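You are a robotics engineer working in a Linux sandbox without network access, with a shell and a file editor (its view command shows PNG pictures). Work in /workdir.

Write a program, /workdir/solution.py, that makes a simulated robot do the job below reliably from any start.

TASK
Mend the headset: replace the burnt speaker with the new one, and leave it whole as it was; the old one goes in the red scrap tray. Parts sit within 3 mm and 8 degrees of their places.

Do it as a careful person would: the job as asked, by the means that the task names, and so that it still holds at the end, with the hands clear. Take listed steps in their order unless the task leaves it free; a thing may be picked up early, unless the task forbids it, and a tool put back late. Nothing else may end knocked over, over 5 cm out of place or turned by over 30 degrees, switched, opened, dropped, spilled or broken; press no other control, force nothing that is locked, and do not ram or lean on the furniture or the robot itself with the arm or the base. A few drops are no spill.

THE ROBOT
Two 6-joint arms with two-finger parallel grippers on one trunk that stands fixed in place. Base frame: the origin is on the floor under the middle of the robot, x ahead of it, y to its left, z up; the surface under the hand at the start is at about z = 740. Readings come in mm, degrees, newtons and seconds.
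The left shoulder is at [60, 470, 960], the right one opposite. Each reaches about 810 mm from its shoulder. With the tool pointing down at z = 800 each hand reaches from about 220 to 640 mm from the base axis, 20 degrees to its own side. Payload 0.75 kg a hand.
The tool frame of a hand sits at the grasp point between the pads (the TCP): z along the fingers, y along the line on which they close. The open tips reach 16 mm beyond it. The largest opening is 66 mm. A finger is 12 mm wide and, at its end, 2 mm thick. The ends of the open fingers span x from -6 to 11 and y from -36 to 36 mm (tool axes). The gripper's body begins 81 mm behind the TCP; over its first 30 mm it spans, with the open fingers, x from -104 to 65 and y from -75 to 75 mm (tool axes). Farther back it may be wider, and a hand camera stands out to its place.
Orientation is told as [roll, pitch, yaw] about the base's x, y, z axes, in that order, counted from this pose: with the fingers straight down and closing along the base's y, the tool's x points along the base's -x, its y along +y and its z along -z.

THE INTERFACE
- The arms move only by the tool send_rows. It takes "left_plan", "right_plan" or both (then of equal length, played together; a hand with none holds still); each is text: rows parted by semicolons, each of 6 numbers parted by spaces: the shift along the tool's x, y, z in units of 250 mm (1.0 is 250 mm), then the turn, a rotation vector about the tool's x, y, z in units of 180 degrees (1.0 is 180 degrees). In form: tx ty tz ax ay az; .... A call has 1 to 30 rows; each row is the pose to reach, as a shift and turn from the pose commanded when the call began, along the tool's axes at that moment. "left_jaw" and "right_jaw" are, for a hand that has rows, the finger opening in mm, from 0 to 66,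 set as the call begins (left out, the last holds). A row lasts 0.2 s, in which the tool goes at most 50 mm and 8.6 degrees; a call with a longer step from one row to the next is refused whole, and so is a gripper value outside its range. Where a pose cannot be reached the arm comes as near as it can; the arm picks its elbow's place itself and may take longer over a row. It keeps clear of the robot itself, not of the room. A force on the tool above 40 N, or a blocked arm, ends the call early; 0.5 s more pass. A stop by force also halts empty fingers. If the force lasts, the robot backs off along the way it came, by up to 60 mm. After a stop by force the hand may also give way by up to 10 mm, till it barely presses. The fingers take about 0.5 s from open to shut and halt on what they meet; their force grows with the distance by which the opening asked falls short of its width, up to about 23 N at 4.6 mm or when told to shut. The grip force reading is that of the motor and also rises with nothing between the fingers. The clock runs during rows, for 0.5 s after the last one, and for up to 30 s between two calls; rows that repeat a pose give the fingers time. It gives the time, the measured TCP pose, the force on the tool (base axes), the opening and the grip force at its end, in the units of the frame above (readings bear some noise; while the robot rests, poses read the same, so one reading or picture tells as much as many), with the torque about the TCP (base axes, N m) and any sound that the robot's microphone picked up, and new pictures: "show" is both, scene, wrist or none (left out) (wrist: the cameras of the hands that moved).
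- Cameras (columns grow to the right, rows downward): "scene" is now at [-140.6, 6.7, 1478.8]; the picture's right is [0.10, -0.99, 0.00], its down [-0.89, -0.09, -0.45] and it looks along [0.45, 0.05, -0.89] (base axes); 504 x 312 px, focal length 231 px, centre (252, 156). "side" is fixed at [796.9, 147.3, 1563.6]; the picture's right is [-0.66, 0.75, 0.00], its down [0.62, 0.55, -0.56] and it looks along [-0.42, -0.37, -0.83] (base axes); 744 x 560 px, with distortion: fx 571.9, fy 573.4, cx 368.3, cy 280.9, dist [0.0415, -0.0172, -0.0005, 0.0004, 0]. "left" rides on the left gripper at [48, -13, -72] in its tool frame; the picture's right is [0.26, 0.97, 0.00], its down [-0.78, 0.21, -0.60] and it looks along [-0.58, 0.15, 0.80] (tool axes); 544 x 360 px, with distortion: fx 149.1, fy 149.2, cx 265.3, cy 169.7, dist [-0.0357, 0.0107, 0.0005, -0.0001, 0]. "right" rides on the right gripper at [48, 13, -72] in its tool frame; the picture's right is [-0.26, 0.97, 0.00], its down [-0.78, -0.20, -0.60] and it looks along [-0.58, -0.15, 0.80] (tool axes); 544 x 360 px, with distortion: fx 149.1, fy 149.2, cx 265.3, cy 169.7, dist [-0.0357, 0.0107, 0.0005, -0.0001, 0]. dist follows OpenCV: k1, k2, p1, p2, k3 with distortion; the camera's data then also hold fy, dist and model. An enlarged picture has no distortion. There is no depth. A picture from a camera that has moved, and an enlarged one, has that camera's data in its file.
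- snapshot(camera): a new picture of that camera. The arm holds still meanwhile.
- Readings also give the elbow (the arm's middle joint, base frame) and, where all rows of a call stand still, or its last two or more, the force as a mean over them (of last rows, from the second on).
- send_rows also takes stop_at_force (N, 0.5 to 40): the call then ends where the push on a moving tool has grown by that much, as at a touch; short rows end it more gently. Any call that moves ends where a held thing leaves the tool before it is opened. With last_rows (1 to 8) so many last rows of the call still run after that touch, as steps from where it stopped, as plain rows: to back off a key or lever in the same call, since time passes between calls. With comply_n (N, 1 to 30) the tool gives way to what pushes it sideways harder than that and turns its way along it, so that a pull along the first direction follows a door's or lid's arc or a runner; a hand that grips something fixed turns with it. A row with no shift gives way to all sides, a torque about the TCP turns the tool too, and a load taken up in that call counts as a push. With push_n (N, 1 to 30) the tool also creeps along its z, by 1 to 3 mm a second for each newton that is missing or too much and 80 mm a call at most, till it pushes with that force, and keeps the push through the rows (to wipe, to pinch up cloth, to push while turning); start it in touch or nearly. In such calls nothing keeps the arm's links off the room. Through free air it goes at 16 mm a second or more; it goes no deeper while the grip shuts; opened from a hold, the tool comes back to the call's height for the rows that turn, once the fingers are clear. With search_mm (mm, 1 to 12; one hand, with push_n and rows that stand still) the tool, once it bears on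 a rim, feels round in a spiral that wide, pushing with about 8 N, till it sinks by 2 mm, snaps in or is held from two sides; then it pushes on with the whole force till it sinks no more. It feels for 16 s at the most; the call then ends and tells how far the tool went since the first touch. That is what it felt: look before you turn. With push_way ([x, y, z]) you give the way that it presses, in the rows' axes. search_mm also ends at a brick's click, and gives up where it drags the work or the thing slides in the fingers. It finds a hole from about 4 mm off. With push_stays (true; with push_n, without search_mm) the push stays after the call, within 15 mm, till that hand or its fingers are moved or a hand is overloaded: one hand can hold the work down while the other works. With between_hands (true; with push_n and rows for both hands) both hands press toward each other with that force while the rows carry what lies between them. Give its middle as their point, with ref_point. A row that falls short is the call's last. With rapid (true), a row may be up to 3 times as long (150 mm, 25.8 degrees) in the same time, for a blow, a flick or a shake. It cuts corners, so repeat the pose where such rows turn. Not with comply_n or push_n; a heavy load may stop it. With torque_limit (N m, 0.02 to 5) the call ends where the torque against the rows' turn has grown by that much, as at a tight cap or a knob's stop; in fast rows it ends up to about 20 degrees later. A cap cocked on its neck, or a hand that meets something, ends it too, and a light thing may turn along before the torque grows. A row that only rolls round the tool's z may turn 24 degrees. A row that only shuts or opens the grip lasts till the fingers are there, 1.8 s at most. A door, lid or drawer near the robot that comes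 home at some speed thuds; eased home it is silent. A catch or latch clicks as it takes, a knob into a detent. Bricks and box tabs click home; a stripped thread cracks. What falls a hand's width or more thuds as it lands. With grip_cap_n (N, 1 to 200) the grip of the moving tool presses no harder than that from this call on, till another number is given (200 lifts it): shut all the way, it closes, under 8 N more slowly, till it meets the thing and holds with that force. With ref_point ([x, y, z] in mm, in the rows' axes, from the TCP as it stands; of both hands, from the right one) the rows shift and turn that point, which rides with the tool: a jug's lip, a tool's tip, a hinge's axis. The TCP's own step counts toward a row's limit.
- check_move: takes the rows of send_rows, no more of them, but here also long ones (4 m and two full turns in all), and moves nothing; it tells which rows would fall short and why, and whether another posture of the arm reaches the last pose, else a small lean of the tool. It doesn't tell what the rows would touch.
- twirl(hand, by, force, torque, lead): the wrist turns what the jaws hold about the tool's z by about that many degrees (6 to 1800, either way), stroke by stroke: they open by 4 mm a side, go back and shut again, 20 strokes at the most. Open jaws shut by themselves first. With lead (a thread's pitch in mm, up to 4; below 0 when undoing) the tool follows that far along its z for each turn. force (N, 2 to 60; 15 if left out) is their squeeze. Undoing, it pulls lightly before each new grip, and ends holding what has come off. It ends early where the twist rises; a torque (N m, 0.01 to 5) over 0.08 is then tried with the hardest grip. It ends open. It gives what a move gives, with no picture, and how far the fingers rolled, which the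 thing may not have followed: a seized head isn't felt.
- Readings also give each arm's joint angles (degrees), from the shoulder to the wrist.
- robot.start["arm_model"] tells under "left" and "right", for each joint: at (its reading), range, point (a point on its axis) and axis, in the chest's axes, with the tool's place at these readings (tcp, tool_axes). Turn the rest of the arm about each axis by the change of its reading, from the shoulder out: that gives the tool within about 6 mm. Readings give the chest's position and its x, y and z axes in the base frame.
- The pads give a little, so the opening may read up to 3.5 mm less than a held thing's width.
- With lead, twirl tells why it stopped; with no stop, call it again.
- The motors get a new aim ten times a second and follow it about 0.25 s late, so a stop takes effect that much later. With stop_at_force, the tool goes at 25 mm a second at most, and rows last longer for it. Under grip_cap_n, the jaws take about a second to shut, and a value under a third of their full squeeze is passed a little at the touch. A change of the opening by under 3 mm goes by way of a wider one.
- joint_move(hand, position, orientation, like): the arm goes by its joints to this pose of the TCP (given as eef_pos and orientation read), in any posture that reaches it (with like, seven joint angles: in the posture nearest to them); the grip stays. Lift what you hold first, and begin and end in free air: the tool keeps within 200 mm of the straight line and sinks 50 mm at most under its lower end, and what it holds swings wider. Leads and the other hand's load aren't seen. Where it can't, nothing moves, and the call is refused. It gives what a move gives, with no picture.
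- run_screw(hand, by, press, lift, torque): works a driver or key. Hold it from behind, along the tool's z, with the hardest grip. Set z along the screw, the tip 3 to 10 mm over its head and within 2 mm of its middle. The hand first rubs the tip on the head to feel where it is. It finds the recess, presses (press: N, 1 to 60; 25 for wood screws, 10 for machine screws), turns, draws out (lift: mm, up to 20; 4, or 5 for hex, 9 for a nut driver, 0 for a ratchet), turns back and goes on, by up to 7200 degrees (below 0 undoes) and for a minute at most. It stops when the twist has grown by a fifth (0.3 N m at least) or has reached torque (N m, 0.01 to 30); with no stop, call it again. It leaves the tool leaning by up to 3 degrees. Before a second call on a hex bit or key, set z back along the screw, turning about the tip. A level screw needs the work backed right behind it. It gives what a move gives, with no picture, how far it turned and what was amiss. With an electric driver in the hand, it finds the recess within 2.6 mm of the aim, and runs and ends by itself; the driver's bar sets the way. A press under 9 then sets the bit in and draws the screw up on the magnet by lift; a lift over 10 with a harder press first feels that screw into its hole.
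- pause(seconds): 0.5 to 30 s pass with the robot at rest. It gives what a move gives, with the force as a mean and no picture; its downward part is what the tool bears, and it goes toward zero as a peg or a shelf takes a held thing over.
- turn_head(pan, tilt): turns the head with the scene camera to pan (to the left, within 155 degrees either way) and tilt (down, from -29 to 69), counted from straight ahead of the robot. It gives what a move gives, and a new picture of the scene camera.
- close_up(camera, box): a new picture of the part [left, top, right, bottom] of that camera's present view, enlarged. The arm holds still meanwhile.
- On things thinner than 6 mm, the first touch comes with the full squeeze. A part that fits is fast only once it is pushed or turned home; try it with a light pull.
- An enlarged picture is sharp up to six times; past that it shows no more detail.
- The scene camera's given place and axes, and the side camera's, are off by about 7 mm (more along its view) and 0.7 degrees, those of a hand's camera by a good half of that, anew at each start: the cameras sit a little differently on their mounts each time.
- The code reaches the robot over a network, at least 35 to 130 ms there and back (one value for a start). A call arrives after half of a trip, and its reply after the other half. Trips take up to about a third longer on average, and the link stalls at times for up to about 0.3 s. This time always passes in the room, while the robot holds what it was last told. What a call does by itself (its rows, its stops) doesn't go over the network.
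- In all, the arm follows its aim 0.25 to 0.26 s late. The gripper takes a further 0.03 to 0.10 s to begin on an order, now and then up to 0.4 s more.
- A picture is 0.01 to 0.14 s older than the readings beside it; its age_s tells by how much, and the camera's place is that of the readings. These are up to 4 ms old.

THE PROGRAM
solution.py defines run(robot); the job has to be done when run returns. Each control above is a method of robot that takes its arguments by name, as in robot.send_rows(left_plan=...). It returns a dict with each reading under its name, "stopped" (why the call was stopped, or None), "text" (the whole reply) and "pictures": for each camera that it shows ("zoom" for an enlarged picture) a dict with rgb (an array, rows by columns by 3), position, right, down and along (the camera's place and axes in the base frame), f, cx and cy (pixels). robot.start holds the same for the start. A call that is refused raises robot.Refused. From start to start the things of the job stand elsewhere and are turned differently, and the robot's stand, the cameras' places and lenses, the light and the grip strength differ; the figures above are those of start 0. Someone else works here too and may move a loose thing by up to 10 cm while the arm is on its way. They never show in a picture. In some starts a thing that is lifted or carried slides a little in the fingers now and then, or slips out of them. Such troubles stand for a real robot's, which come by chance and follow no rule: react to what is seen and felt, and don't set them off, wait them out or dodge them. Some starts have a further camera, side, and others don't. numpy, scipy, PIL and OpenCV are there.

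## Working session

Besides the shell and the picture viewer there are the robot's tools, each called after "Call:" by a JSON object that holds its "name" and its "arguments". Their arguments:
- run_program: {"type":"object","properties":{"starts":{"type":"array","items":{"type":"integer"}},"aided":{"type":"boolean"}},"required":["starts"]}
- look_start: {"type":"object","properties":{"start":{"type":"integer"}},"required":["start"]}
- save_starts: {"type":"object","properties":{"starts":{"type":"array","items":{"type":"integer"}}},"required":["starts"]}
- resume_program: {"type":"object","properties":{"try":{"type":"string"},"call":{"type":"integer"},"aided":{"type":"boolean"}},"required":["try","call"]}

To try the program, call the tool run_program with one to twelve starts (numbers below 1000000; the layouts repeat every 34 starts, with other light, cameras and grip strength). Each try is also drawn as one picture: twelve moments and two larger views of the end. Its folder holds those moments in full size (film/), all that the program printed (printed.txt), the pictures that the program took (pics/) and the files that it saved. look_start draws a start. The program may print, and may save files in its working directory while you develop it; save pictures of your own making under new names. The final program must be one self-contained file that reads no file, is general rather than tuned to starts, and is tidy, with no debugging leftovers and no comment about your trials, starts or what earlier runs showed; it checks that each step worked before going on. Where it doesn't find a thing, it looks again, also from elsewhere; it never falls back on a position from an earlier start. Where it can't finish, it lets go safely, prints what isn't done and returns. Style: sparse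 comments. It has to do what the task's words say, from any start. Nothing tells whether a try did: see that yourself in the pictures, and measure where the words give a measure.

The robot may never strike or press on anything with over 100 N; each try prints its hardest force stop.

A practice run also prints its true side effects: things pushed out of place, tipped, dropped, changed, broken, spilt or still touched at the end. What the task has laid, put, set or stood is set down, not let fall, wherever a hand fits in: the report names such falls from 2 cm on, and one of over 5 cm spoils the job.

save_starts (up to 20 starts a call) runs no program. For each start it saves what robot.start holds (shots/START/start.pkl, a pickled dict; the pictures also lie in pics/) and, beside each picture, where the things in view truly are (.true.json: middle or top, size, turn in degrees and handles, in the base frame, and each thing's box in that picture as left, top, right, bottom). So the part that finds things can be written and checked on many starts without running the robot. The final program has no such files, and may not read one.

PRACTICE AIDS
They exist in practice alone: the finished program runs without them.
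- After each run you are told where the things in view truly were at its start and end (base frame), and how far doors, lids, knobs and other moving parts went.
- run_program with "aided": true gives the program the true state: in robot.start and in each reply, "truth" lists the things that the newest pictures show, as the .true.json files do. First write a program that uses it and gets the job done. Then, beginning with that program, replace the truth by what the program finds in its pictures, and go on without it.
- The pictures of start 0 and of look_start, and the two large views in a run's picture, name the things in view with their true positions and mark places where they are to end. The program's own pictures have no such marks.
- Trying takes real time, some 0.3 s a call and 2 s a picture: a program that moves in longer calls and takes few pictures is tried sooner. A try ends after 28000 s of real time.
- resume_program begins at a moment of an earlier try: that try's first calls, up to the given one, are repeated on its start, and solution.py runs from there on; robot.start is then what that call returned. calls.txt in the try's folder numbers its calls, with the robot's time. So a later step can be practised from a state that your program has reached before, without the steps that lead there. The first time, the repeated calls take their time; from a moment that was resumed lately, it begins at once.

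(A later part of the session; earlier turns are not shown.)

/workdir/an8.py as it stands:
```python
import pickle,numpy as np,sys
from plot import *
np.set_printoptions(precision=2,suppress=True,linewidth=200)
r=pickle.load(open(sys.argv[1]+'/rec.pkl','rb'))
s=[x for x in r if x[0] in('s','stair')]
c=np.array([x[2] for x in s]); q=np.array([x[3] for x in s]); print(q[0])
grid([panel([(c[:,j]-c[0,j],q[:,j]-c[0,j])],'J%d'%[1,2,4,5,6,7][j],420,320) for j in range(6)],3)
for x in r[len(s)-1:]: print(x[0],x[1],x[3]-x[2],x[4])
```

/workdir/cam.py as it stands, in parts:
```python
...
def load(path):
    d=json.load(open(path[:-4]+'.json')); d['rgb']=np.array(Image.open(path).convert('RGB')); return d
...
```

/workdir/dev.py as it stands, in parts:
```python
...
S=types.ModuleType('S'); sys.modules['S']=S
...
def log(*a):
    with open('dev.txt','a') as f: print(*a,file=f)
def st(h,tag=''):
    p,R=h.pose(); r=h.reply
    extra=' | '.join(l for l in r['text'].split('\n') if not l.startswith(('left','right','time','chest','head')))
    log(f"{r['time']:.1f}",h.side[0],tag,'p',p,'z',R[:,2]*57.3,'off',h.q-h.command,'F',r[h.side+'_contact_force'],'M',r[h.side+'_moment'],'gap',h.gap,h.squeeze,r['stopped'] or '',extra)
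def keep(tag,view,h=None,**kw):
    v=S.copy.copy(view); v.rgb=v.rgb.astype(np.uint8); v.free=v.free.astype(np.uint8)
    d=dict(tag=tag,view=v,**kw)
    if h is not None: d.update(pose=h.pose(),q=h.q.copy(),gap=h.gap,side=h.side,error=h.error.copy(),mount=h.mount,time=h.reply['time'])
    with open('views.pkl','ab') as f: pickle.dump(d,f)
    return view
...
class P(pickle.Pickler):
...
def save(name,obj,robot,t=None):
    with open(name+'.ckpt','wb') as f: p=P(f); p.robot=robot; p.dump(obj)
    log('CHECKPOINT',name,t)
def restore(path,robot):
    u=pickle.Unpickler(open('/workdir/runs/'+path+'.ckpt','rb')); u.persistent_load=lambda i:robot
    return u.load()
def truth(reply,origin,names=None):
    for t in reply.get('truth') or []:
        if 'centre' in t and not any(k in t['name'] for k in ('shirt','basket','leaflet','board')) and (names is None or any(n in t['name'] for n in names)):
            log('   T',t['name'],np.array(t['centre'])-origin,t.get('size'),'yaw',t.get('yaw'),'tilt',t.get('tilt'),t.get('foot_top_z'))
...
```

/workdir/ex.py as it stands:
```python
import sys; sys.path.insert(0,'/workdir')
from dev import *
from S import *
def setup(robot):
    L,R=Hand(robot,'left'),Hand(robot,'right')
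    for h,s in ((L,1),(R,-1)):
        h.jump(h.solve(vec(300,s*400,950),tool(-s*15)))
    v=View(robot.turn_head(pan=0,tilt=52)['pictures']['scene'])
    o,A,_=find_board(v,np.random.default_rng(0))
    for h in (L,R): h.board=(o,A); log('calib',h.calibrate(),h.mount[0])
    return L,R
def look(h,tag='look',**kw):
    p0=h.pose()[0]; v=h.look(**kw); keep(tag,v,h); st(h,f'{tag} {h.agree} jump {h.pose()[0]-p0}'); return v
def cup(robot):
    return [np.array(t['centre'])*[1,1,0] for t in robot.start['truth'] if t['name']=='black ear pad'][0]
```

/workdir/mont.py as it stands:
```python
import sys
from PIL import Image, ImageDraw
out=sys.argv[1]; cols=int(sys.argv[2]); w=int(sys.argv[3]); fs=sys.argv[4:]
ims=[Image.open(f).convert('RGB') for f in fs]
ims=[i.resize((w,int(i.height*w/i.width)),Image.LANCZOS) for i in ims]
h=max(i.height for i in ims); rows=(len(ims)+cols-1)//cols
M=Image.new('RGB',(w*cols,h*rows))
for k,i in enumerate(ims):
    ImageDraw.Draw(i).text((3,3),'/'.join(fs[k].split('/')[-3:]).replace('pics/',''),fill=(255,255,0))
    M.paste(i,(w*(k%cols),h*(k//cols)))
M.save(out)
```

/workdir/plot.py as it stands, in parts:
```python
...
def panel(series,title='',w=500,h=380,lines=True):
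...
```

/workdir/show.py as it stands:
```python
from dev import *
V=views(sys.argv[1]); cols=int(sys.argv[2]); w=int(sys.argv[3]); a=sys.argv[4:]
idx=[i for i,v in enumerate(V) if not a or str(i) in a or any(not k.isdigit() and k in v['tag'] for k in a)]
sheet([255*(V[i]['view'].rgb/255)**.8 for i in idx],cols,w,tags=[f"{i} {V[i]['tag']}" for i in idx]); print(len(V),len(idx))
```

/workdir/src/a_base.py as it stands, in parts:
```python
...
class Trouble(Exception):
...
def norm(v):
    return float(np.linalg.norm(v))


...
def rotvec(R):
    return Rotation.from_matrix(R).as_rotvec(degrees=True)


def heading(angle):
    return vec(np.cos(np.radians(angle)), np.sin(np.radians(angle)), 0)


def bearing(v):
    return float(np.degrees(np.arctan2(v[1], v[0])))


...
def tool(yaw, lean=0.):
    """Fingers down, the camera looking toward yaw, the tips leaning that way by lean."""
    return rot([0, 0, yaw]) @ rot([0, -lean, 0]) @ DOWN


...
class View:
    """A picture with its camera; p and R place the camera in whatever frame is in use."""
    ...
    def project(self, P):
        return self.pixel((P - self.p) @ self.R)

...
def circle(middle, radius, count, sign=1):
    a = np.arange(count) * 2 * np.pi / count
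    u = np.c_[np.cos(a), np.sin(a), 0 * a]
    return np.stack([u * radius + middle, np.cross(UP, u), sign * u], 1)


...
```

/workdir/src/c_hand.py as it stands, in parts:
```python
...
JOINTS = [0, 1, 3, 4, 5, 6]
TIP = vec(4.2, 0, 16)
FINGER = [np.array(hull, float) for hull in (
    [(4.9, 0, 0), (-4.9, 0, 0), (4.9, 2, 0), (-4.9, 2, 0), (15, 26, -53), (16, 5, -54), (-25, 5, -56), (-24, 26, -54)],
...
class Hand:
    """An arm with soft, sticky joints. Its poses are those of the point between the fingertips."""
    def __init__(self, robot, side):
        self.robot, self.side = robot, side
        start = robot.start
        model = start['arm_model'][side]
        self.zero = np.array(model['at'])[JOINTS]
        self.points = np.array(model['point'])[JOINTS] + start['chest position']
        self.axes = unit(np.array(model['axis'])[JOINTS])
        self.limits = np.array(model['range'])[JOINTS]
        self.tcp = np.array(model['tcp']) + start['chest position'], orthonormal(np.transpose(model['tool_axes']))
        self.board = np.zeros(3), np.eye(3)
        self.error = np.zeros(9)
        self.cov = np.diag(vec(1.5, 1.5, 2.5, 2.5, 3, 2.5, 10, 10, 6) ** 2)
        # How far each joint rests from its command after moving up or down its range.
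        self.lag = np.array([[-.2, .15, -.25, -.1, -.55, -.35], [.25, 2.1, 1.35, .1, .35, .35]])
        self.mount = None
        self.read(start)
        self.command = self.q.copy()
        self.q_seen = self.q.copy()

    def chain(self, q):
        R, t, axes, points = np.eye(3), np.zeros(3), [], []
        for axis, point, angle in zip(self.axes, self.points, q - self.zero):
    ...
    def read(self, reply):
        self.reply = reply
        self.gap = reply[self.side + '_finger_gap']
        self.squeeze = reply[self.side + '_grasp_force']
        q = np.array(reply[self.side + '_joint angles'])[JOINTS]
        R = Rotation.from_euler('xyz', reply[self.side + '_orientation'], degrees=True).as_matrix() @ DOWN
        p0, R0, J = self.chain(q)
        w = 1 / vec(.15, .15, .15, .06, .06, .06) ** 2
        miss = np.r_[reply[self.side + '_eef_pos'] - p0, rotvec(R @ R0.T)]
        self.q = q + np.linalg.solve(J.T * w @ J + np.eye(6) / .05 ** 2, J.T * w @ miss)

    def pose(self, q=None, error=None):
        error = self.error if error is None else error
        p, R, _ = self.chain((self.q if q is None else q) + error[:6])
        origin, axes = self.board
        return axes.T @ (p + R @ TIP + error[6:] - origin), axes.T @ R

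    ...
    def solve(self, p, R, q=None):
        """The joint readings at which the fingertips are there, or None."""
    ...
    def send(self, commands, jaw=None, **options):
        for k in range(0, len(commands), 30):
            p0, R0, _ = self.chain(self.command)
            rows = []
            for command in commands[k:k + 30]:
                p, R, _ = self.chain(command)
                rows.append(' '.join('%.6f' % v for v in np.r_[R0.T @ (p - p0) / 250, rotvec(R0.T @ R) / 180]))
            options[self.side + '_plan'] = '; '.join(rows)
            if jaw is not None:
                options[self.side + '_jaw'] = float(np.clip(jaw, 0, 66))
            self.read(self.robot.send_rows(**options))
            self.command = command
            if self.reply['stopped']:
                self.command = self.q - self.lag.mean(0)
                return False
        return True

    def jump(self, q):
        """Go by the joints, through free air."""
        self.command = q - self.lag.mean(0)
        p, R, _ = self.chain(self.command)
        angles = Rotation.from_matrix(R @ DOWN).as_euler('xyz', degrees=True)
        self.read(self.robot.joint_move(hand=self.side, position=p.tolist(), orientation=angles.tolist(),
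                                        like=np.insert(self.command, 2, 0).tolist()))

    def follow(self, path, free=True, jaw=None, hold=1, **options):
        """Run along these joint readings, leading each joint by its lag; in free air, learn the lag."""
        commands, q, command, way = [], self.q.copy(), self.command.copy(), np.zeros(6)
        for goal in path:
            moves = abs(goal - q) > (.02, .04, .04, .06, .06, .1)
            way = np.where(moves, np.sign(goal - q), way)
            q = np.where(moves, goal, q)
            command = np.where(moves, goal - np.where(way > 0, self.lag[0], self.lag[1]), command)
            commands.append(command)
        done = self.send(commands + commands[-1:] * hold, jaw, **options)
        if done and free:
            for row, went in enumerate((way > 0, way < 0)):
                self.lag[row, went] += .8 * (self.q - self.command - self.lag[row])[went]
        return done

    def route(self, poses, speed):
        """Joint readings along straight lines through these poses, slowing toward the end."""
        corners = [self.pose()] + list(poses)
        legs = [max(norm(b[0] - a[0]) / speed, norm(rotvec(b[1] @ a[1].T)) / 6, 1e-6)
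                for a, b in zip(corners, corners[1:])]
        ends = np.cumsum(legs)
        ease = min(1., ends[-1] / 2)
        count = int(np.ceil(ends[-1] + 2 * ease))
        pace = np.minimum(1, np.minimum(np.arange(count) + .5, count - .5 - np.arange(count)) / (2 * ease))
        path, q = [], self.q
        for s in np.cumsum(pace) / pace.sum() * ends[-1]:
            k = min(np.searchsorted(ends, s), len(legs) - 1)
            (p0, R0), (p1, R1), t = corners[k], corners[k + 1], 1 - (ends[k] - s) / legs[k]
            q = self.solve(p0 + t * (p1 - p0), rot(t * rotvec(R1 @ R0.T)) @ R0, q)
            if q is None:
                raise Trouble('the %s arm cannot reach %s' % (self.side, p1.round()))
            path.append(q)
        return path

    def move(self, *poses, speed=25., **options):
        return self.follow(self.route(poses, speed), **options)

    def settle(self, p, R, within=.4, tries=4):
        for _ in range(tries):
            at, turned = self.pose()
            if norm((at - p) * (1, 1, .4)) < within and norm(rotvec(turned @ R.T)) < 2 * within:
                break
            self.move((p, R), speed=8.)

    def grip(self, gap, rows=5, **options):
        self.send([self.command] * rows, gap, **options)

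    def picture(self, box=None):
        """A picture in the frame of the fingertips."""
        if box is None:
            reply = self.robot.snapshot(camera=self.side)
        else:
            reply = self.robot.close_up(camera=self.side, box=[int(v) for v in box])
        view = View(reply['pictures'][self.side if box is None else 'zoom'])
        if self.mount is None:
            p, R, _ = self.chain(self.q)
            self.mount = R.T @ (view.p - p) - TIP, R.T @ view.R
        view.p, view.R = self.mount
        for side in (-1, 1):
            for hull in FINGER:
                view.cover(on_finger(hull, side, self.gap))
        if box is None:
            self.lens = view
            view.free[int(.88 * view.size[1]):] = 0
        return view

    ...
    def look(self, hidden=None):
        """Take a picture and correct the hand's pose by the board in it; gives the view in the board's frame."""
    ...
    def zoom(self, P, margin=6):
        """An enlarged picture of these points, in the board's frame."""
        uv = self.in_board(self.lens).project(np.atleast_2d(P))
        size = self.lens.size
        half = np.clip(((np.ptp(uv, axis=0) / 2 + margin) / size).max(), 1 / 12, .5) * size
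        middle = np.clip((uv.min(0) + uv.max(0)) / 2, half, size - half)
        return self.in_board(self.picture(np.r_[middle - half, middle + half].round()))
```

Call:
{"name": "resume_program", "arguments": {"try": "runs/010_start2", "call": 105}}

```text
start 2: the program ran to its end; ended at 183 s after 88 calls; force stops 0; side effects: none; picture: runs/019_start2/film.png
truly, at the start (base frame, mm): new speaker middle [324.0, -85.0, 758.0], turned -99.0 degrees; red dust screen middle [423.0, 20.0, 777.0], turned -90.0 degrees; black ear pad middle [423.0, 20.0, 780.0], turned -90.0 degrees; scrap top [312.0, -232.0, 755.0], turned -158.0 degrees; red scrap tray middle [312.0, -232.0, 760.0], turned -158.0 degrees; black headset middle [482.0, -49.0, 772.0], turned -90.0 degrees; blue project board middle [452.0, 2.0, 765.0], turned -90.0 degrees
truly, at the end (base frame, mm): new speaker middle [324.0, -85.0, 758.0], turned -99.0 degrees; orange gasket middle [423.0, 21.0, 776.0], turned -90.0 degrees; blue speaker plate middle [423.0, 21.0, 775.0], turned -90.0 degrees; white pin middle [446.0, -3.0, 771.0], turned -90.0 degrees; white pin middle [446.0, 44.0, 772.0], turned -90.0 degrees; white pin middle [400.0, 44.0, 772.0], turned -90.0 degrees; white pin middle [400.0, -3.0, 771.0], turned -90.0 degrees; red dust screen middle [366.0, 206.0, 755.0], turned -91.0 degrees; black ear pad middle [463.0, 209.0, 764.0], turned -89.0 degrees; burnt speaker middle [423.0, 21.0, 770.0], turned -90.0 degrees; scrap top [312.0, -232.0, 755.0], turned -158.0 degrees; blue project board middle [452.0, 2.0, 765.0], turned -90.0 degrees; black headset middle [482.0, -49.0, 773.0], turned -90.0 degrees; red scrap tray middle [312.0, -232.0,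 760.0], turned -158.0 degrees; green t-shirt middle [619.0, -472.0, 773.0]; headset leaflet middle [782.0, -58.0, 873.0], turned -85.0 degrees
```

```bash
cd /workdir; python3 an8.py runs/019_start2
```

```text
[52.53 36.14 82.39 -2.31 49.42  1.39]
stair 158.4 [-0.11  2.23  0.63 -0.14  0.2   0.05] [-0.2  0.2 -1.6]
ramp2 159.4 [-0.14  0.1  -0.24  0.38  0.64 -0.23] [1.1 0.1 1.4]
p1 160.9 [-0.16  0.27 -0.19  0.26  0.61 -0.24] [-0.1  0.6  0.9]
ramp2 161.9 [-0.18  1.86  0.88 -0.01  0.13 -0.33] [ 0.2 -0.8 -2.3]
p1 163.4 [-0.17  1.83  0.81 -0.01  0.22 -0.32] [ 0.2 -1.2 -1.2]
ramp8 165.6 [0.05 0.58 0.02 0.17 0.01 0.05] [-1.2  1.3  0.3]
p1 167.1 [0.05 0.61 0.04 0.17 0.03 0.05] [-0.7  1.8  1.1]
ramp8 169.3 [-0.39  2.42  0.25  0.09  0.33 -0.46] [ 0.6 -0.9 -1.4]
p1 170.8 [-0.39  2.37  0.2   0.1   0.32 -0.42] [ 0.9 -0.5 -1.1]
ramp20 175.4 [ 0.16  0.11  0.22  0.09  0.02 -0.12] [-0.2 -1.7  1.1]
p1 176.9 [ 0.15  0.15  0.26  0.09  0.02 -0.13] [ 0.6 -0.1  1.5]
ramp20 181.5 [-0.23  2.37  0.17 -0.03  0.69 -0.25] [ 0.5 -0.6 -1.9]
p1 183.0 [-0.21  2.31  0.06 -0.03  0.74 -0.24] [ 0.1 -1.1 -1.7]
```

View /workdir/pics/m1.png

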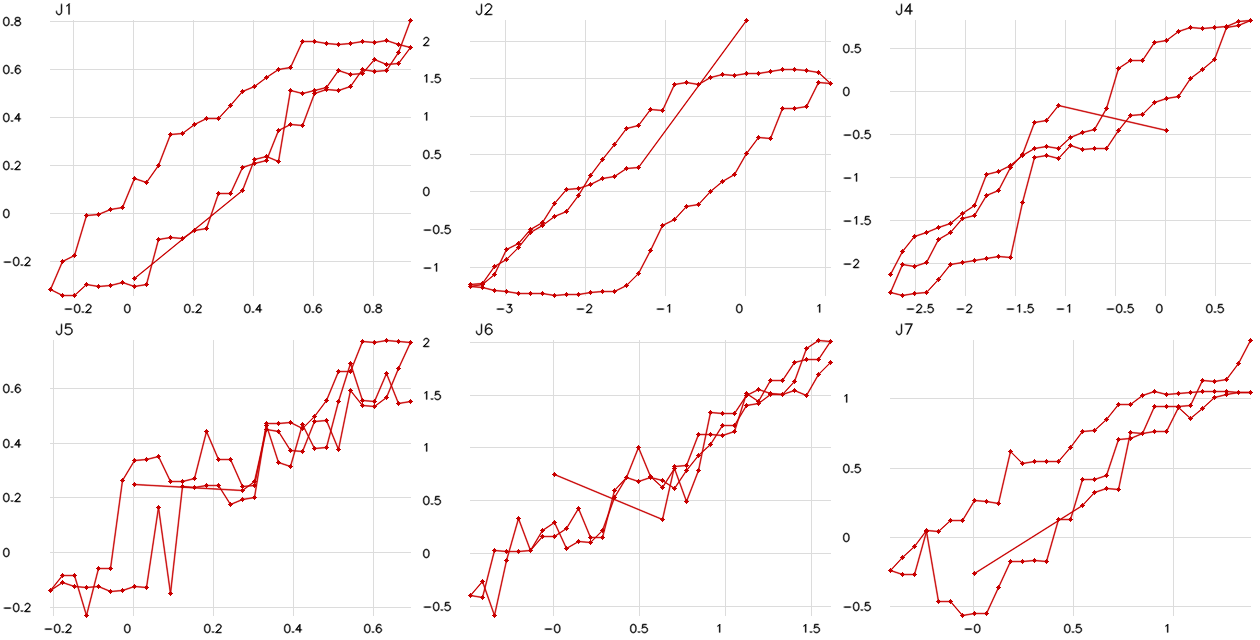

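```bash
cd /workdir; cat > an11.py <<'E'
from dev import *
from plot import *
class Rb: pass
L,R,C=restore('010_start2/b',Rb())
r=pickle.load(open(f'runs/012_start2/rec.pkl','rb'))
ks=[0]+list(range(1,11))+list(range(9,-21,-1))+list(range(-19,11))
res=[];P=[]
for k,x in zip(ks,r):
    p,Rr,J=L.chain(x[3]); u=S.heading(S.bearing(p-L.points[1]))
    n=np.linalg.solve(J,np.r_[u,0,0,0]); off=x[3]-x[2]-S.vec(0,1.22,.23,0,.11,0)
    w=n@off/(n@n); res.append(w-(x[4]@u)/4.4); P.append(L.chain(x[2])[0])
ks=np.array(ks);res=np.array(res);P=np.array(P)
a=panel([(ks[:11],res[:11]),(ks[10:41],res[10:41]),(ks[40:],res[40:])],'012 residual vs k',1000,330)
r=pickle.load(open(f'runs/019_start2/rec.pkl','rb'))[1:76]
ks=np.array(list(range(1,16))+list(range(14,-16,-1))+list(range(-14,16)))
o=np.array([x[3]-x[2] for x in r])
b=[panel([(ks[:15],o[:15,j]),(ks[14:45],o[14:45,j]),(ks[44:],o[44:,j])],'019 J%d off'%[1,2,4,5,6,7][j],1000,250) for j in (3,4)]
Image.fromarray(np.vstack([a]+b)).save('pics/m1.png'); print(P[:4])
E
python3 an11.py
```

```text
[[427.66  11.95 886.44]
 [426.72  12.31 884.24]
 [425.78  12.68 882.04]
 [424.83  13.06 879.85]]
```

View /workdir/pics/m1.png

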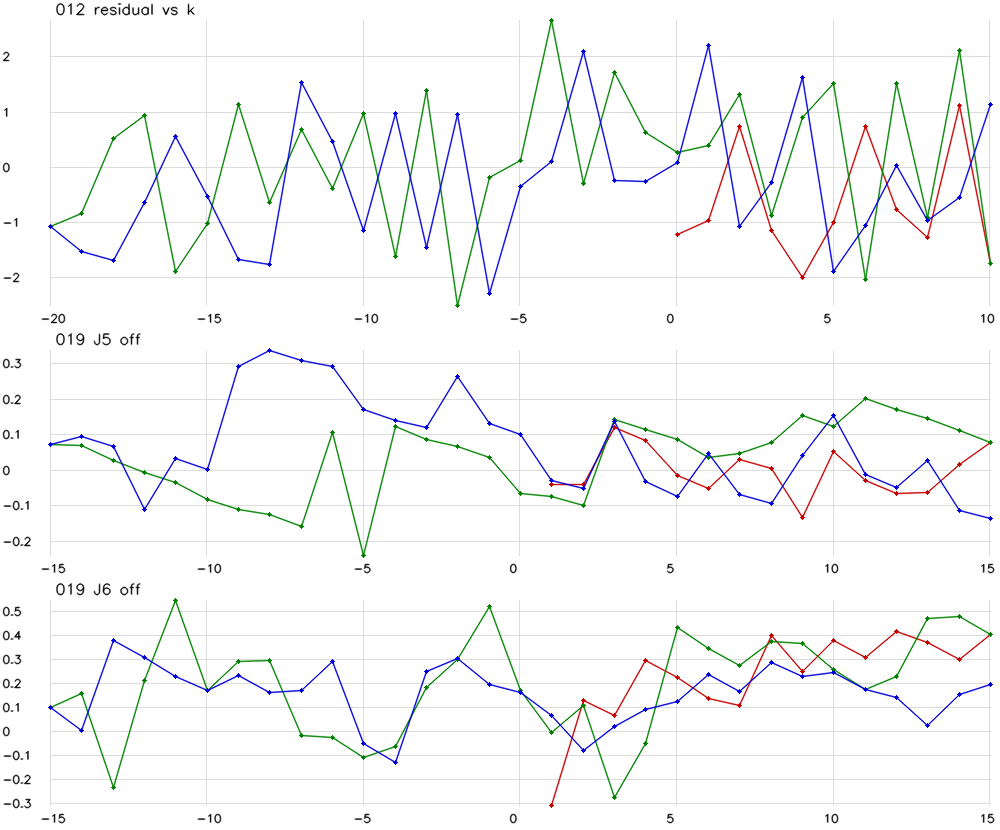

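```bash
cd /workdir
python3 mont.py pics/m1.png 2 800 $(ls runs/018_start2/pics/*zoom.png | tail -1) $(ls runs/016_start2/pics/*zoom.png | sed -n 3p); ls runs/018_start2/film | tail -3
```

```text
09_132s.png
10_132s.png
11_134s.png
```

View /workdir/pics/m1.png

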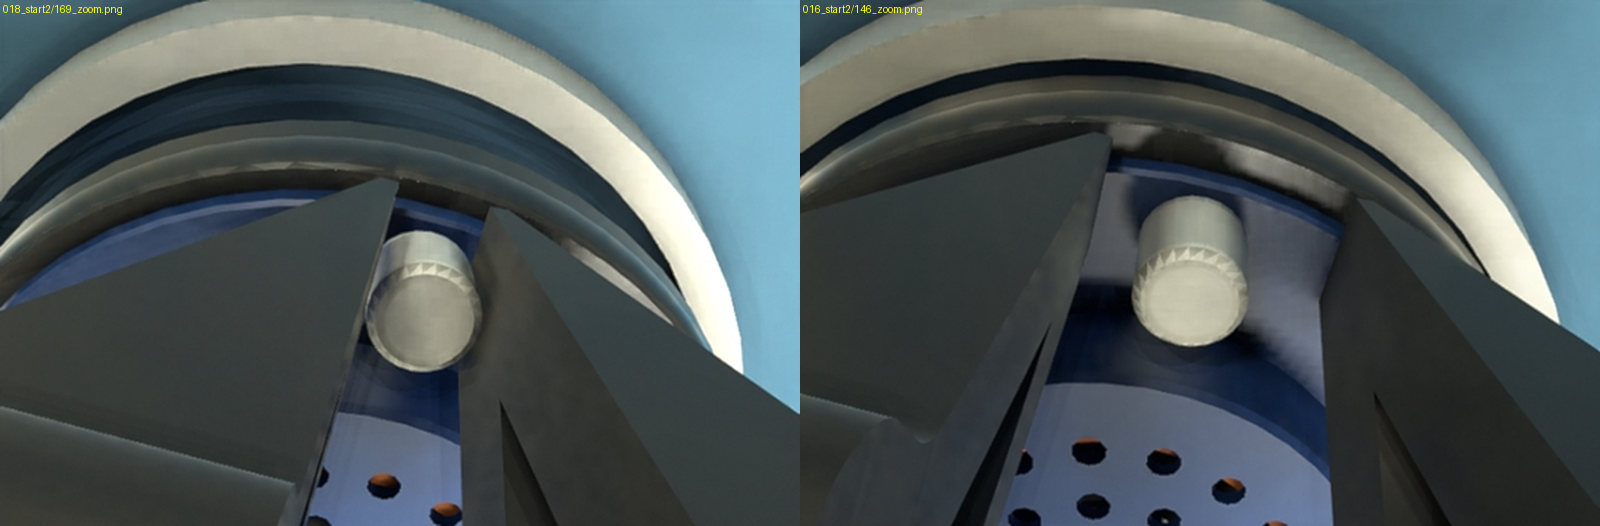

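```bash
cd /workdir; cat > solution.py <<'E'
import sys; sys.path.insert(0,'/workdir')
from ex import *
LAG=np.array([[-.18,.3,-.1,-.04,.08,-.2],[.14,2.25,.65,.1,.25,.25]])
TOL=vec(.02,.03,.04,.05,.04,.1)
def step(h,p,T,load=False):
    g=h.solve(p,T); e=g-h.q; off=h.q-h.command
    lo,hi=LAG.copy()
    if load: lo[1:3]=np.minimum(lo,off)[1:3]; hi[1:3]=np.maximum(hi,off)[1:3]
    c=np.where(e>TOL,g-lo,np.where(e<-TOL,g-hi,h.q-np.clip(off,lo,hi)))
    h.send([c])
def run(robot):
    L,R,C=restore('016_start2/a',robot); h=L; T=tool(-45)
    def tr():
        o=[]
        for t in robot.snapshot(camera='left')['truth']:
            if 'plate' in t['name'] or 'pin' in t['name'] and t['centre'][0]<410 and t['centre'][1]>30: o+=[np.array(t['centre'])-C,t['tilt']]
        log('     ',*o)
    h.grip(16,rows=2); g=heading(135)*34
    for k in range(4): step(h,g+UP*775,T); st(h,'pos')
    h.grip(0,rows=5,grip_cap_n=6); st(h,'grip'); tr()
    p0=h.pose()[0]
    for k in range(24):
        p=p0.copy(); p[2]=h.pose()[0][2]+1.5
        step(h,p,T,True); st(h,'pull')
        if k%2: tr()
        if h.pose()[0][2]>790: break
    keep('popped',h.zoom(heading(135)*32.5+UP*775),h)
    save('a',(L,R,C),robot,h.reply['time'])
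E
```

```text
(no output)
```

Call:
{"name": "resume_program", "arguments": {"try": "runs/016_start2", "call": 126, "aided": true}}

```text
start 2: the program ran to its end; ended at 137 s after 29 calls; force stops 0; side effects: hp pin3 is still touched; picture: runs/020_start2/film.png
truly, at the start (base frame, mm): new speaker middle [324.0, -85.0, 758.0], turned -99.0 degrees; red dust screen middle [423.0, 20.0, 777.0], turned -90.0 degrees; black ear pad middle [423.0, 20.0, 780.0], turned -90.0 degrees; scrap top [312.0, -232.0, 755.0], turned -158.0 degrees; red scrap tray middle [312.0, -232.0, 760.0], turned -158.0 degrees; black headset middle [482.0, -49.0, 772.0], turned -90.0 degrees; blue project board middle [452.0, 2.0, 765.0], turned -90.0 degrees
truly, at the end (base frame, mm): new speaker middle [324.0, -85.0, 758.0], turned -99.0 degrees; blue speaker plate middle [423.0, 20.0, 778.0], turned -90.0 degrees; white pin middle [446.0, -3.0, 773.0], turned -90.0 degrees; white pin middle [401.0, 41.0, 793.0], turned -88.0 degrees; white pin middle [400.0, -3.0, 774.0], turned -90.0 degrees; red dust screen middle [366.0, 206.0, 755.0], turned -91.0 degrees; black ear pad middle [464.0, 209.0, 764.0], turned -89.0 degrees; burnt speaker middle [423.0, 21.0, 773.0], turned -90.0 degrees; scrap top [312.0, -232.0, 755.0], turned -158.0 degrees; blue project board middle [452.0, 2.0, 765.0], turned -90.0 degrees; black headset middle [482.0, -49.0, 774.0], turned -90.0 degrees; red scrap tray middle [312.0, -232.0, 760.0], turned -158.0 degrees; green t-shirt middle [619.0, -472.0, 773.0]; headset leaflet middle [782.0, -58.0, 873.0], turned -85.0 degrees; yellow basket middle [632.0, -466.0, 770.0], turned -90.0 degrees
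```

```bash
cd /workdir; cut -c1-220 runs/020_start2/dev.txt | sed 's/ -57.[0-9]* *\]/]/; s/  */ /g'
```

```text
121.6 l pos p [-23.52 24. 773.61] z [ -0.23 0.04] off [ 0.04 2.61 -0.51 0.27 0.48 0.07] F [3.2, -4.3, -2.3] M [0.1, 0.04, 0.0] gap 15.7 0.0 
122.3 l pos p [-23.3 25.07 773.41] z [ -0.28 0.06] off [-0.38 2.51 -0.28 0.29 0.39 -0.38] F [3.6, -4.5, -1.6] M [0.01, 0.04, -0.03] gap 15.7 0.0 
123.1 l pos p [-23.61 24.84 773.6 ] z [ -0.25 0.04] off [-0.34 2.46 -0.22 0.29 0.35 -0.36] F [3.4, -4.4, -1.0] M [0.09, 0.02, 0.01] gap 15.7 0.1 
123.8 l pos p [-23.62 24.76 773.69] z [ -0.25 0.03] off [-0.33 2.45 -0.23 0.29 0.35 -0.36] F [2.4, -4.1, -1.3] M [0.03, 0.02, -0.01] gap 15.7 0.1 
126.0 l grip p [-25.2 23.54 774.35] z [ 0.12 -0.15] off [-0.05 2.07 0.38 0.1 -0.25 -0.17] F [4.1, -4.7, 0.4] M [0.05, 0.08, 0.03] gap 7.6 19.0 
 [ 0. 0. 775.] 1 [-23. 24. 772.] 1
126.8 l pull p [-24.88 23.77 775.33] z [ 0.12 -0.01] off [-0.06 2.08 0.8 0. -0.13 -0.29] F [0.3, 0.5, -0.1] M [-0.06, -0.05, -0.01] gap 7.6 19.2 
127.5 l pull p [-25.03 23.46 777.3 ] z [ 0.03 0.1 ] off [-0.02 2.3 0.61 -0.14 0.28 -0.13] F [2.4, -1.3, -2.6] M [0.1, 0.07, 0.0] gap 7.6 19.2 
 [ 0. 0. 778.] 2 [-23. 23. 775.] 1
128.3 l pull p [-25.07 23.7 777.55] z [ 0.03 0.1 ] off [ 0.15 2.45 -0.15 -0.13 0.23 0.1 ] F [5.8, -6.2, -3.3] M [0.02, 0.05, -0.03] gap 7.6 19.1 
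129.1 l pull p [-24.87 23.79 778.4 ] z [ 0.13 -0.02] off [ 0.12 2.43 0.06 -0.14 -0.17 0.45] F [4.6, -7.5, -4.3] M [-0.07, -0.02, 0.0] gap 7.6 19.0 
 [ 0. 0. 778.] 2 [-23. 24. 776.] 1
129.9 l pull p [-24.92 23.33 779.68] z [ -0.08 -0.08] off [ 0.08 2.52 0.53 0.08 0.1 -0.06] F [-0.6, -1.1, -5.3] M [-0.04, 0.01, -0.04] gap 7.6 19.5 
130.7 l pull p [-25.01 23.28 779.84] z [ 0.1 0.02] off [-0.14 2.67 -0.13 0. -0.09 -0.22] F [4.1, -4.8, -5.0] M [-0.05, -0.12, 0.0] gap 7.6 18.8 
 [ 0. 0. 780.] 2 [-23. 23. 777.] 1
131.5 l pull p [-24.88 23.42 780.08] z [ 0.07 0.04] off [ 0.15 2.84 -0.18 -0.13 -0.03 -0.07] F [3.9, -3.9, -4.6] M [-0.17, -0.14, -0.02] gap 7.6 19.0 
132.2 l pull p [-24.98 23.69 780.36] z [ 0.04 0.08] off [ 0.13 2.99 -0.21 -0.13 0.01 0.35] F [4.4, -4.3, -5.7] M [-0.15, -0.13, -0.04] gap 7.6 19.4 
 [ 0. 0. 780.] 2 [-23. 24. 778.] 1
133.0 l pull p [-25.11 23.98 781.35] z [ -0.04 0.19] off [ 0.12 3.12 -0.33 -0.13 0.27 0.34] F [3.1, -3.1, -6.3] M [-0.2, -0.11, 0.02] gap 7.6 19.0 
133.8 l pull p [-25.06 23.92 782. ] z [ 0.02 0.11] off [ 0.12 3.21 -0.34 -0.13 0.24 0.25] F [5.4, -7.1, -5.5] M [0.08, 0.02, 0.02] gap 7.6 19.0 
 [ 0. 0. 781.] 3 [-23. 24. 779.] 0
134.6 l pull p [-25.12 24.09 782.89] z [ 0.14 0.05] off [ 0.14 3.14 -0.08 -0.19 -0.17 0.27] F [5.6, -8.8, -7.8] M [-0.06, 0.05, -0.01] gap 7.6 19.1 
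135.3 l pull p [-25.02 24.02 784.56] z [ -0.02 0.06] off [ 0.09 3.11 0.66 -0.07 0.15 0.22] F [0.2, -0.8, -6.9] M [-0.07, -0.06, -0.03] gap 7.6 19.5 
 [ 0. 0. 781.] 3 [-23. 24. 782.] 0
136.2 l pull p [-25.18 23.72 785.57] z [ -0.01 0.06] off [-0.18 3.17 0.65 -0.05 0.09 0.13] F [2.8, -3.3, -7.7] M [-0.01, 0.04, 0.02] gap 7.6 19.1 
136.9 l pull p [-23.4 21.21 795.71] z [ 0.59 -0.77] off [-0.18 2.26 0.62 0. 0.02 -0.33] F [2.0, -2.2, -1.4] M [0.06, -0.01, -0.02] gap 7.5 19.0 heard: pop
 [ 0. 0. 778.] 2 [-22. 21. 793.] 1
CHECKPOINT a 136.9
```

```bash
cd /workdir
python3 - <<'E'
s=open('/workdir/src/c_hand.py').read()
a=s.index("        # How far each joint rests"); b=s.index("        self.mount = None")
s=s[:a]+"""        # A joint rests at its command plus its sag, less its play in the way it last moved.
        self.sag, self.play, self.doubt = SAG.copy(), PLAY.copy(), JITTER ** 2
"""+s[b:]
s=s.replace("TIP = vec(4.2, 0, 16)\n","""SAG = vec(0, 1.25, .28, .03, .17, .02)
PLAY = vec(.16, .98, .38, .07, .08, .22)
JITTER = vec(.07, .2, .25, .1, .15, .12)
TIP = vec(4.2, 0, 16)
""")
s=s.replace("self.command = self.q - self.lag.mean(0)","self.command = self.q - self.sag").replace("self.command = q - self.lag.mean(0)","self.command = q - self.sag")
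a=s.index("    def follow("); b=s.index("    def route(")
s=s[:a]+'''    def follow(self, path, free=True, load=0., jaw=None, **options):
        """Run along these joint readings, leading each joint by its lag; in free air, learn the lag."""
        start, way = self.q.copy(), np.zeros(6)
        held = np.clip(self.q - self.command - self.sag - load, -self.play, self.play)
        commands, q = [], start
        for goal in path:
            moves = abs(goal - q) > (.02, .03, .04, .05, .04, .1)
            way = np.where(moves, np.sign(goal - q), way)
            q = np.where(moves, goal, q)
            commands.append(q - self.sag - load + np.where(way == 0, -held, way * self.play))
        done = self.send(commands, jaw, **options)
        self.doubt = self.doubt + (JITTER * (.15 + .08 * abs(self.q - start).max())) ** 2
        if done and free:
            miss = self.q - self.command - self.sag + way * self.play
            slid = (way * (self.q - start) > .03) | (way * miss < 0)
            gain = slid * self.doubt / (self.doubt + JITTER ** 2)
            self.sag = self.sag + gain * miss
            self.play = np.clip(self.play - .08 * slid * way * miss, .5 * PLAY, 1.6 * PLAY)
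            self.doubt = self.doubt * (1 - gain)
        return done

    def give(self, force):
        """How far the joints yield to this force on the fingertips."""
        J = self.chain(self.q + self.error[:6])[2]
        return J[:3].T @ (self.board[1] @ force) * np.degrees(1) ** 2 / 1000 / STIFFNESS

    def step(self, p, R, **options):
        q = self.solve(p, R)
        if q is None:
            raise Trouble('the %s arm cannot reach %s' % (self.side, p.round()))
        return self.follow([q], **options)

'''+s[b:]
s=s.replace("TIP = vec(4.2, 0, 16)\n","STIFFNESS = vec(43, 265, 227, 78, 37, 10.4)\nTIP = vec(4.2, 0, 16)\n")
a=s.index("    def settle("); b=s.index("    def grip(")
s=s[:a]+'''    def settle(self, p, R, within=.4, tries=6):
        for _ in range(tries):
            at, turned = self.pose()
            if norm((at - p) * (1, 1, .5)) < within and norm(rotvec(turned @ R.T)) < 2 * within:
                break
            self.move((p, R), speed=8.) if norm(at - p) > 4 else self.step(p, R)

'''+s[b:]
s=s.replace("""        view = View(reply['pictures'][self.side if box is None else 'zoom'])
""","""        self.read(reply)
        view = View(reply['pictures'][self.side if box is None else 'zoom'])
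""")
open('/workdir/src/c_hand.py','w').write(s)
s=open('/workdir/dev.py').read()
s=s.replace("""    return u.load()""","""    o=u.load()
    for h in (o if isinstance(o,tuple) else ()):
        if isinstance(h,S.Hand) and not hasattr(h,'sag'): h.sag,h.play,h.doubt=S.SAG.copy(),S.PLAY.copy(),S.JITTER**2
    return o""")
s=s.replace("""    log(f"{r['time']:.1f}",h.side[0],tag,'p',p,'z',R[:,2]*57.3,'off',h.q-h.command,'F',r[h.side+'_contact_force'],'M',r[h.side+'_moment'],'gap',h.gap,h.squeeze,r['stopped'] or '',extra)""",
"""    f=lambda v,n=1:'['+' '.join('%.*f'%(n,a) for a in v)+']'
    log(f"{r['time']:.1f}",h.side[0],tag,f(p),'z',f(R[:2,2]*57.3),'off',f(h.q-h.command),'F',f(r[h.side+'_contact_force'],0),'gap',h.gap,r['stopped'] or '',extra)""")
open('/workdir/dev.py','w').write(s)
E
tail -2 runs/020_start2/calls.txt; python3 - <<'E'
import pickle
r=pickle.load(open('/workdir/runs/008_start0/log.pkl','rb'))
print(type(r), len(r))
E
cat > solution.py <<'E'
import sys; sys.path.insert(0,'/workdir')
from ex import *
def pull(h,limit=22):
    p0,T=h.pose(); f=0
    for k in range(30):
        z=h.pose()[0][2]; p=p0.copy(); p[2]=z+1.5
        h.step(p,T,free=False,load=h.give(-UP*f)); st(h,'pull %.1f'%f)
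        f=max(0,f+.6*(p[2]-h.pose()[0][2]))
        if 'pop' in h.reply['text'] or h.pose()[0][2]>p0[2]+limit: break
def run(robot):
    L,R,C=restore('020_start2/a',robot); h=L; T=tool(-45)
    look(h); keep('hand',h.zoom(h.pose()[0]),h); truth(h.reply,C,['pin','plate'])
    A=heading(135)*32.5
    h.move((A+UP*800+heading(135)*20,T)); look(h); keep('hole',h.zoom(A+UP*774),h); keep('hand',h.zoom(h.pose()[0]),h); keep('plate',h.zoom(circle(UP*774,42,12)[:,0]),h); truth(h.reply,C,['pin','plate'])
    H=vec(134.4,176,763.3); T=tool(-30)
    h.move((vec(0,60,810),T),(H+UP*35-heading(-30)*15,T)); look(h); keep('rack',h.zoom(H),h); keep('rack',h.zoom([H,H-(0,120,0)]),h)
    h.settle(H+UP*18,T); look(h); keep('rack',h.zoom(H),h); truth(h.reply,C,['pin'])
    save('a',(L,R,C),robot,h.reply['time'])
    for k in range(10):
        h.step(H+UP*(16-1.5*k),T,free=False); st(h,'down')
    keep('in',h.zoom(H),h); truth(h.reply,C,['pin'])
    h.grip(18); h.move((H+UP*40,T),speed=8); look(h); keep('in',h.zoom(H),h); truth(h.reply,C,['pin','plate'])
    save('b',(L,R,C),robot,h.reply['time'])
E
```

```text
154 137.0 s snapshot
155 137.0 s close_up
<class 'list'> 14
```

Call:
{"name": "resume_program", "arguments": {"try": "runs/020_start2", "call": 155, "aided": true}}

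```text
start 2: the program crashed; ended at 137 s after 1 calls; force stops 0; side effects: hp pin3 is still touched; picture: runs/021_start2/film.png
truly, at the start (base frame, mm): new speaker middle [324.0, -85.0, 758.0], turned -99.0 degrees; red dust screen middle [423.0, 20.0, 777.0], turned -90.0 degrees; black ear pad middle [423.0, 20.0, 780.0], turned -90.0 degrees; scrap top [312.0, -232.0, 755.0], turned -158.0 degrees; red scrap tray middle [312.0, -232.0, 760.0], turned -158.0 degrees; black headset middle [482.0, -49.0, 772.0], turned -90.0 degrees; blue project board middle [452.0, 2.0, 765.0], turned -90.0 degrees
truly, at the end (base frame, mm): new speaker middle [324.0, -85.0, 758.0], turned -99.0 degrees; blue speaker plate middle [423.0, 20.0, 777.0], turned -90.0 degrees; white pin middle [446.0, -3.0, 773.0], turned -90.0 degrees; white pin middle [401.0, 41.0, 793.0], turned -88.0 degrees; white pin middle [400.0, -3.0, 773.0], turned -90.0 degrees; red dust screen middle [366.0, 206.0, 755.0], turned -91.0 degrees; black ear pad middle [464.0, 209.0, 764.0], turned -89.0 degrees; burnt speaker middle [423.0, 21.0, 772.0], turned -90.0 degrees; scrap top [312.0, -232.0, 755.0], turned -158.0 degrees; blue project board middle [452.0, 2.0, 765.0], turned -90.0 degrees; black headset middle [482.0, -49.0, 774.0], turned -90.0 degrees; red scrap tray middle [312.0, -232.0, 760.0], turned -158.0 degrees; green t-shirt middle [619.0, -472.0, 773.0]; headset leaflet middle [782.0, -58.0, 873.0], turned -85.0 degrees; yellow basket middle [632.0, -466.0, 770.0], turned -90.0 degrees
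Traceback (most recent call last):
  File "solution.py", line 12, in run
    look(h); keep('hand',h.zoom(h.pose()[0]),h); truth(h.reply,C,['pin','plate'])
    ~~~~^^^
  File "/workdir/ex.py", line 13, in look
    p0=h.pose()[0]; v=h.look(**kw); keep(tag,v,h); st(h,f'{tag} {h.agree} jump {h.pose()[0]-p0}'); return v
                      ~~~~~~^^^^^^
  File "/workdir/src/c_hand.py", line 254, in look
    view = self.picture()
  File "/workdir/src/c_hand.py", line 200, in picture
    self.read(reply)
    ~~~~~~~~~^^^^^^^
  File "/workdir/src/c_hand.py", line 68, in read
    self.gap = reply[self.side + '_finger_gap']
               ~~~~~^^^^^^^^^^^^^^^^^^^^^^^^^^^
KeyError: 'left_finger_gap'
```

```bash
cd /workdir; cut -c1-220 runs/021_start2/dev.txt | sed 's/  */ /g'; python3 show.py runs/021_start2 3 540 hand hole plate rack in
```

```text
cut: runs/021_start2/dev.txt: No such file or directory
Traceback (most recent call last):
  File "/workdir/show.py", line 2, in <module>
    V=views(sys.argv[1]); cols=int(sys.argv[2]); w=int(sys.argv[3]); a=sys.argv[4:]
  File "/workdir/dev.py", line 23, in views
    with open(run+'/views.pkl','rb') as f:
         ~~~~^^^^^^^^^^^^^^^^^^^^^^^
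FileNotFoundError: [Errno 2] No such file or directory: 'runs/021_start2/views.pkl'
```

View /workdir/pics/m1.png

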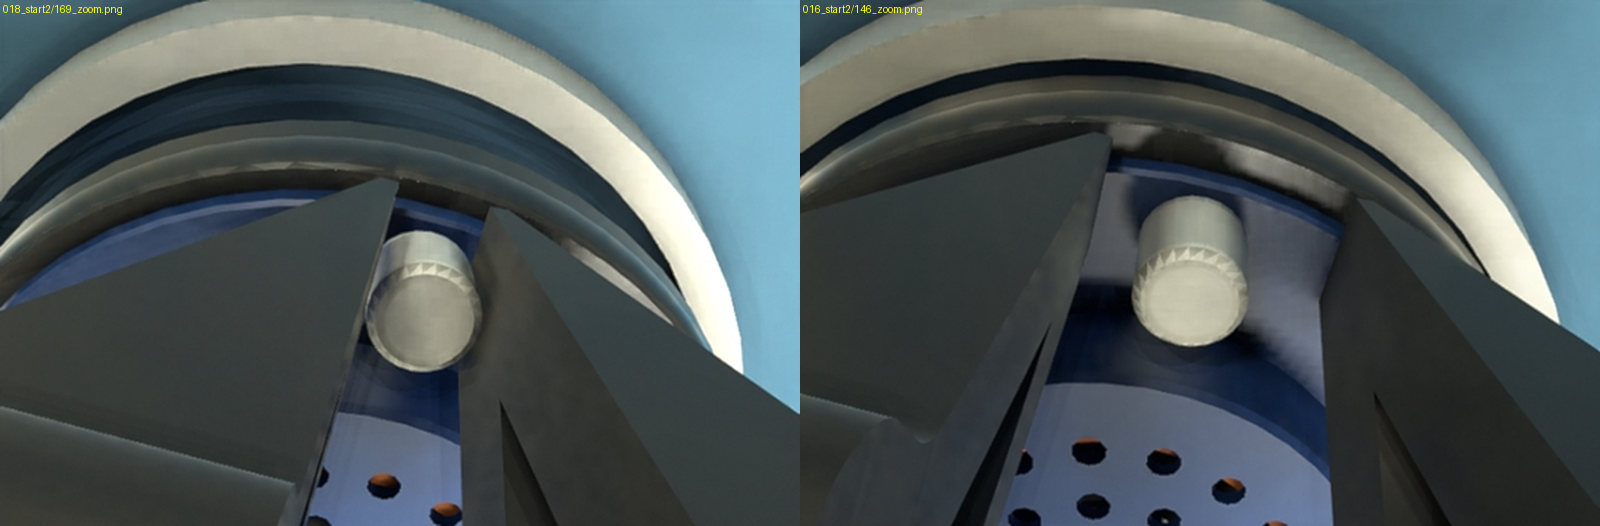

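```bash
cd /workdir; cat runs/020_start2/pics/*zoom.json | tail -1 | cut -c1-600; python3 - <<'E'
s=open('/workdir/src/c_hand.py').read()
s=s.replace("""        self.read(reply)
        view = View(reply['pictures'][self.side if box is None else 'zoom'])
        if self.mount is None:
            p, R, _ = self.chain(self.q)
            self.mount = R.T @ (view.p - p) - TIP, R.T @ view.R
""","""        view = View(reply['pictures'][self.side if box is None else 'zoom'])
        R = view.R @ self.told[1].T
        self.sense(self.q, view.p - R @ self.told[0], R, .3)
""")
s=s.replace("""        p0, R0, J = self.chain(q)
        w = 1 / vec(.15, .15, .15, .06, .06, .06) ** 2
        miss = np.r_[reply[self.side + '_eef_pos'] - p0, rotvec(R @ R0.T)]
        self.q = q + np.linalg.solve(J.T * w @ J + np.eye(6) / .05 ** 2, J.T * w @ miss)
""","""        self.sense(q, reply[self.side + '_eef_pos'], R, .05)

    def sense(self, q, p, R, doubt):
        p0, R0, J = self.chain(q)
        w = 1 / vec(.15, .15, .15, .06, .06, .06) ** 2
        miss = np.r_[p - p0, rotvec(R @ R0.T)]
        self.q = q + np.linalg.solve(J.T * w @ J + np.eye(6) / doubt ** 2, J.T * w @ miss)
""")
s=s.replace("""        self.mount = None
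        self.read(start)
""","""        self.read(start)
        p, R, _ = self.chain(self.q)
        self.lens = View(start['pictures'][side])
        self.told = R.T @ (self.lens.p - p), R.T @ self.lens.R
        self.mount = self.told[0] - TIP, self.told[1]
""")
s=s.replace("""        self.picture()
        middle = self.lens.project(vec(0, 0, -8))""","""        middle = self.lens.at(*self.mount).project(vec(0, 0, -8))""")
s=s.replace("""            self.lens = view
""","")
open('/workdir/src/c_hand.py','w').write(s)
s=open('/workdir/dev.py').read()
s=s.replace("""    return o
""","""        if isinstance(h,S.Hand) and not hasattr(h,'told'):
            st0=pickle.load(open('/workdir/shots/2/start.pkl','rb')); h.told=S.Hand(types.SimpleNamespace(start=st0),h.side).told
    return o
""")
open('/workdir/dev.py','w').write(s)
E
sed -i 's/truth(h.reply,C/truth(robot.snapshot(camera="left"),C/g' solution.py; python3 - <<'E'
import sys; sys.path.insert(0,'/workdir')
from dev import *
for s in (0,1,2):
    st0=pickle.load(open(f'/workdir/shots/{s}/start.pkl','rb')); h=S.Hand(types.SimpleNamespace(start=st0),'left'); print(h.told[0],h.told[1].ravel()*100,st0['pictures']['left']['right'],st0['pictures']['left']['position'])
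E
```

```text
{"position": [356.9, 66.0, 859.5], "right": [0.5317, 0.8466, 0.0221], "down": [0.6635, -0.4327, 0.6104], "along": [0.5263, -0.3098, -0.7918], "f": 884.9, "cx": 276.6, "cy": 284.9, "age_s": 0.016}{"position": [357.1, 64.4, 881.1], "right": [0.5358, 0.8442, 0.0159], "down": [0.653, -0.4261, 0.6261], "along": [0.5354, -0.325, -0.7796], "f": 882.5, "cx": 261.8, "cy": 386.3, "age_s": 0.047}
[ 48.25 -12.25 -72.95] [ 25.55 -77.59 -57.68  96.68  20.36  15.44  -0.23 -59.71  80.22] [-0.25  0.97  0.02] [ 303.    18.  1079.5]
[ 48.24 -12.34 -73.04] [ 25.59 -77.57 -57.7   96.67  20.52  15.29  -0.02 -59.69  80.23] [-0.25  0.97  0.02] [ 235.    44.7 1135. ]
[ 48.11 -12.31 -72.94] [ 25.69 -77.54 -57.69  96.65  20.6   15.34  -0.01 -59.69  80.23] [-0.25  0.97  0.01] [ 279.4  120.2 1098. ]
```

Call:
{"name": "resume_program", "arguments": {"try": "runs/020_start2", "call": 155, "aided": true}}

```text
start 2: the program ran to its end; ended at 159 s after 38 calls; force stops 0; side effects: none; picture: runs/022_start2/film.png
truly, at the start (base frame, mm): new speaker middle [324.0, -85.0, 758.0], turned -99.0 degrees; red dust screen middle [423.0, 20.0, 777.0], turned -90.0 degrees; black ear pad middle [423.0, 20.0, 780.0], turned -90.0 degrees; scrap top [312.0, -232.0, 755.0], turned -158.0 degrees; red scrap tray middle [312.0, -232.0, 760.0], turned -158.0 degrees; black headset middle [482.0, -49.0, 772.0], turned -90.0 degrees; blue project board middle [452.0, 2.0, 765.0], turned -90.0 degrees
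truly, at the end (base frame, mm): new speaker middle [324.0, -85.0, 758.0], turned -99.0 degrees; blue speaker plate middle [423.0, 21.0, 775.0], turned -90.0 degrees; white pin middle [447.0, 44.0, 772.0], turned -90.0 degrees; white pin middle [557.0, 197.0, 762.0], turned -51.0 degrees; white pin middle [400.0, -3.0, 771.0], turned -90.0 degrees; red dust screen middle [366.0, 206.0, 755.0], turned -91.0 degrees; black ear pad middle [464.0, 209.0, 764.0], turned -89.0 degrees; scrap top [312.0, -232.0, 755.0], turned -158.0 degrees; blue project board middle [452.0, 2.0, 765.0], turned -90.0 degrees; red scrap tray middle [312.0, -232.0, 760.0], turned -158.0 degrees; black headset middle [482.0, -49.0, 773.0], turned -90.0 degrees; blue t-shirt middle [619.0, 464.0, 773.0]; cream basket middle [632.0, 470.0, 770.0], turned -90.0 degrees; headset leaflet middle [782.0, -58.0, 873.0], turned -85.0 degrees; green t-shirt middle [619.0, -472.0, 773.0]; yellow basket middle [632.0, -466.0, 770.0], turned -90.0 degrees
```

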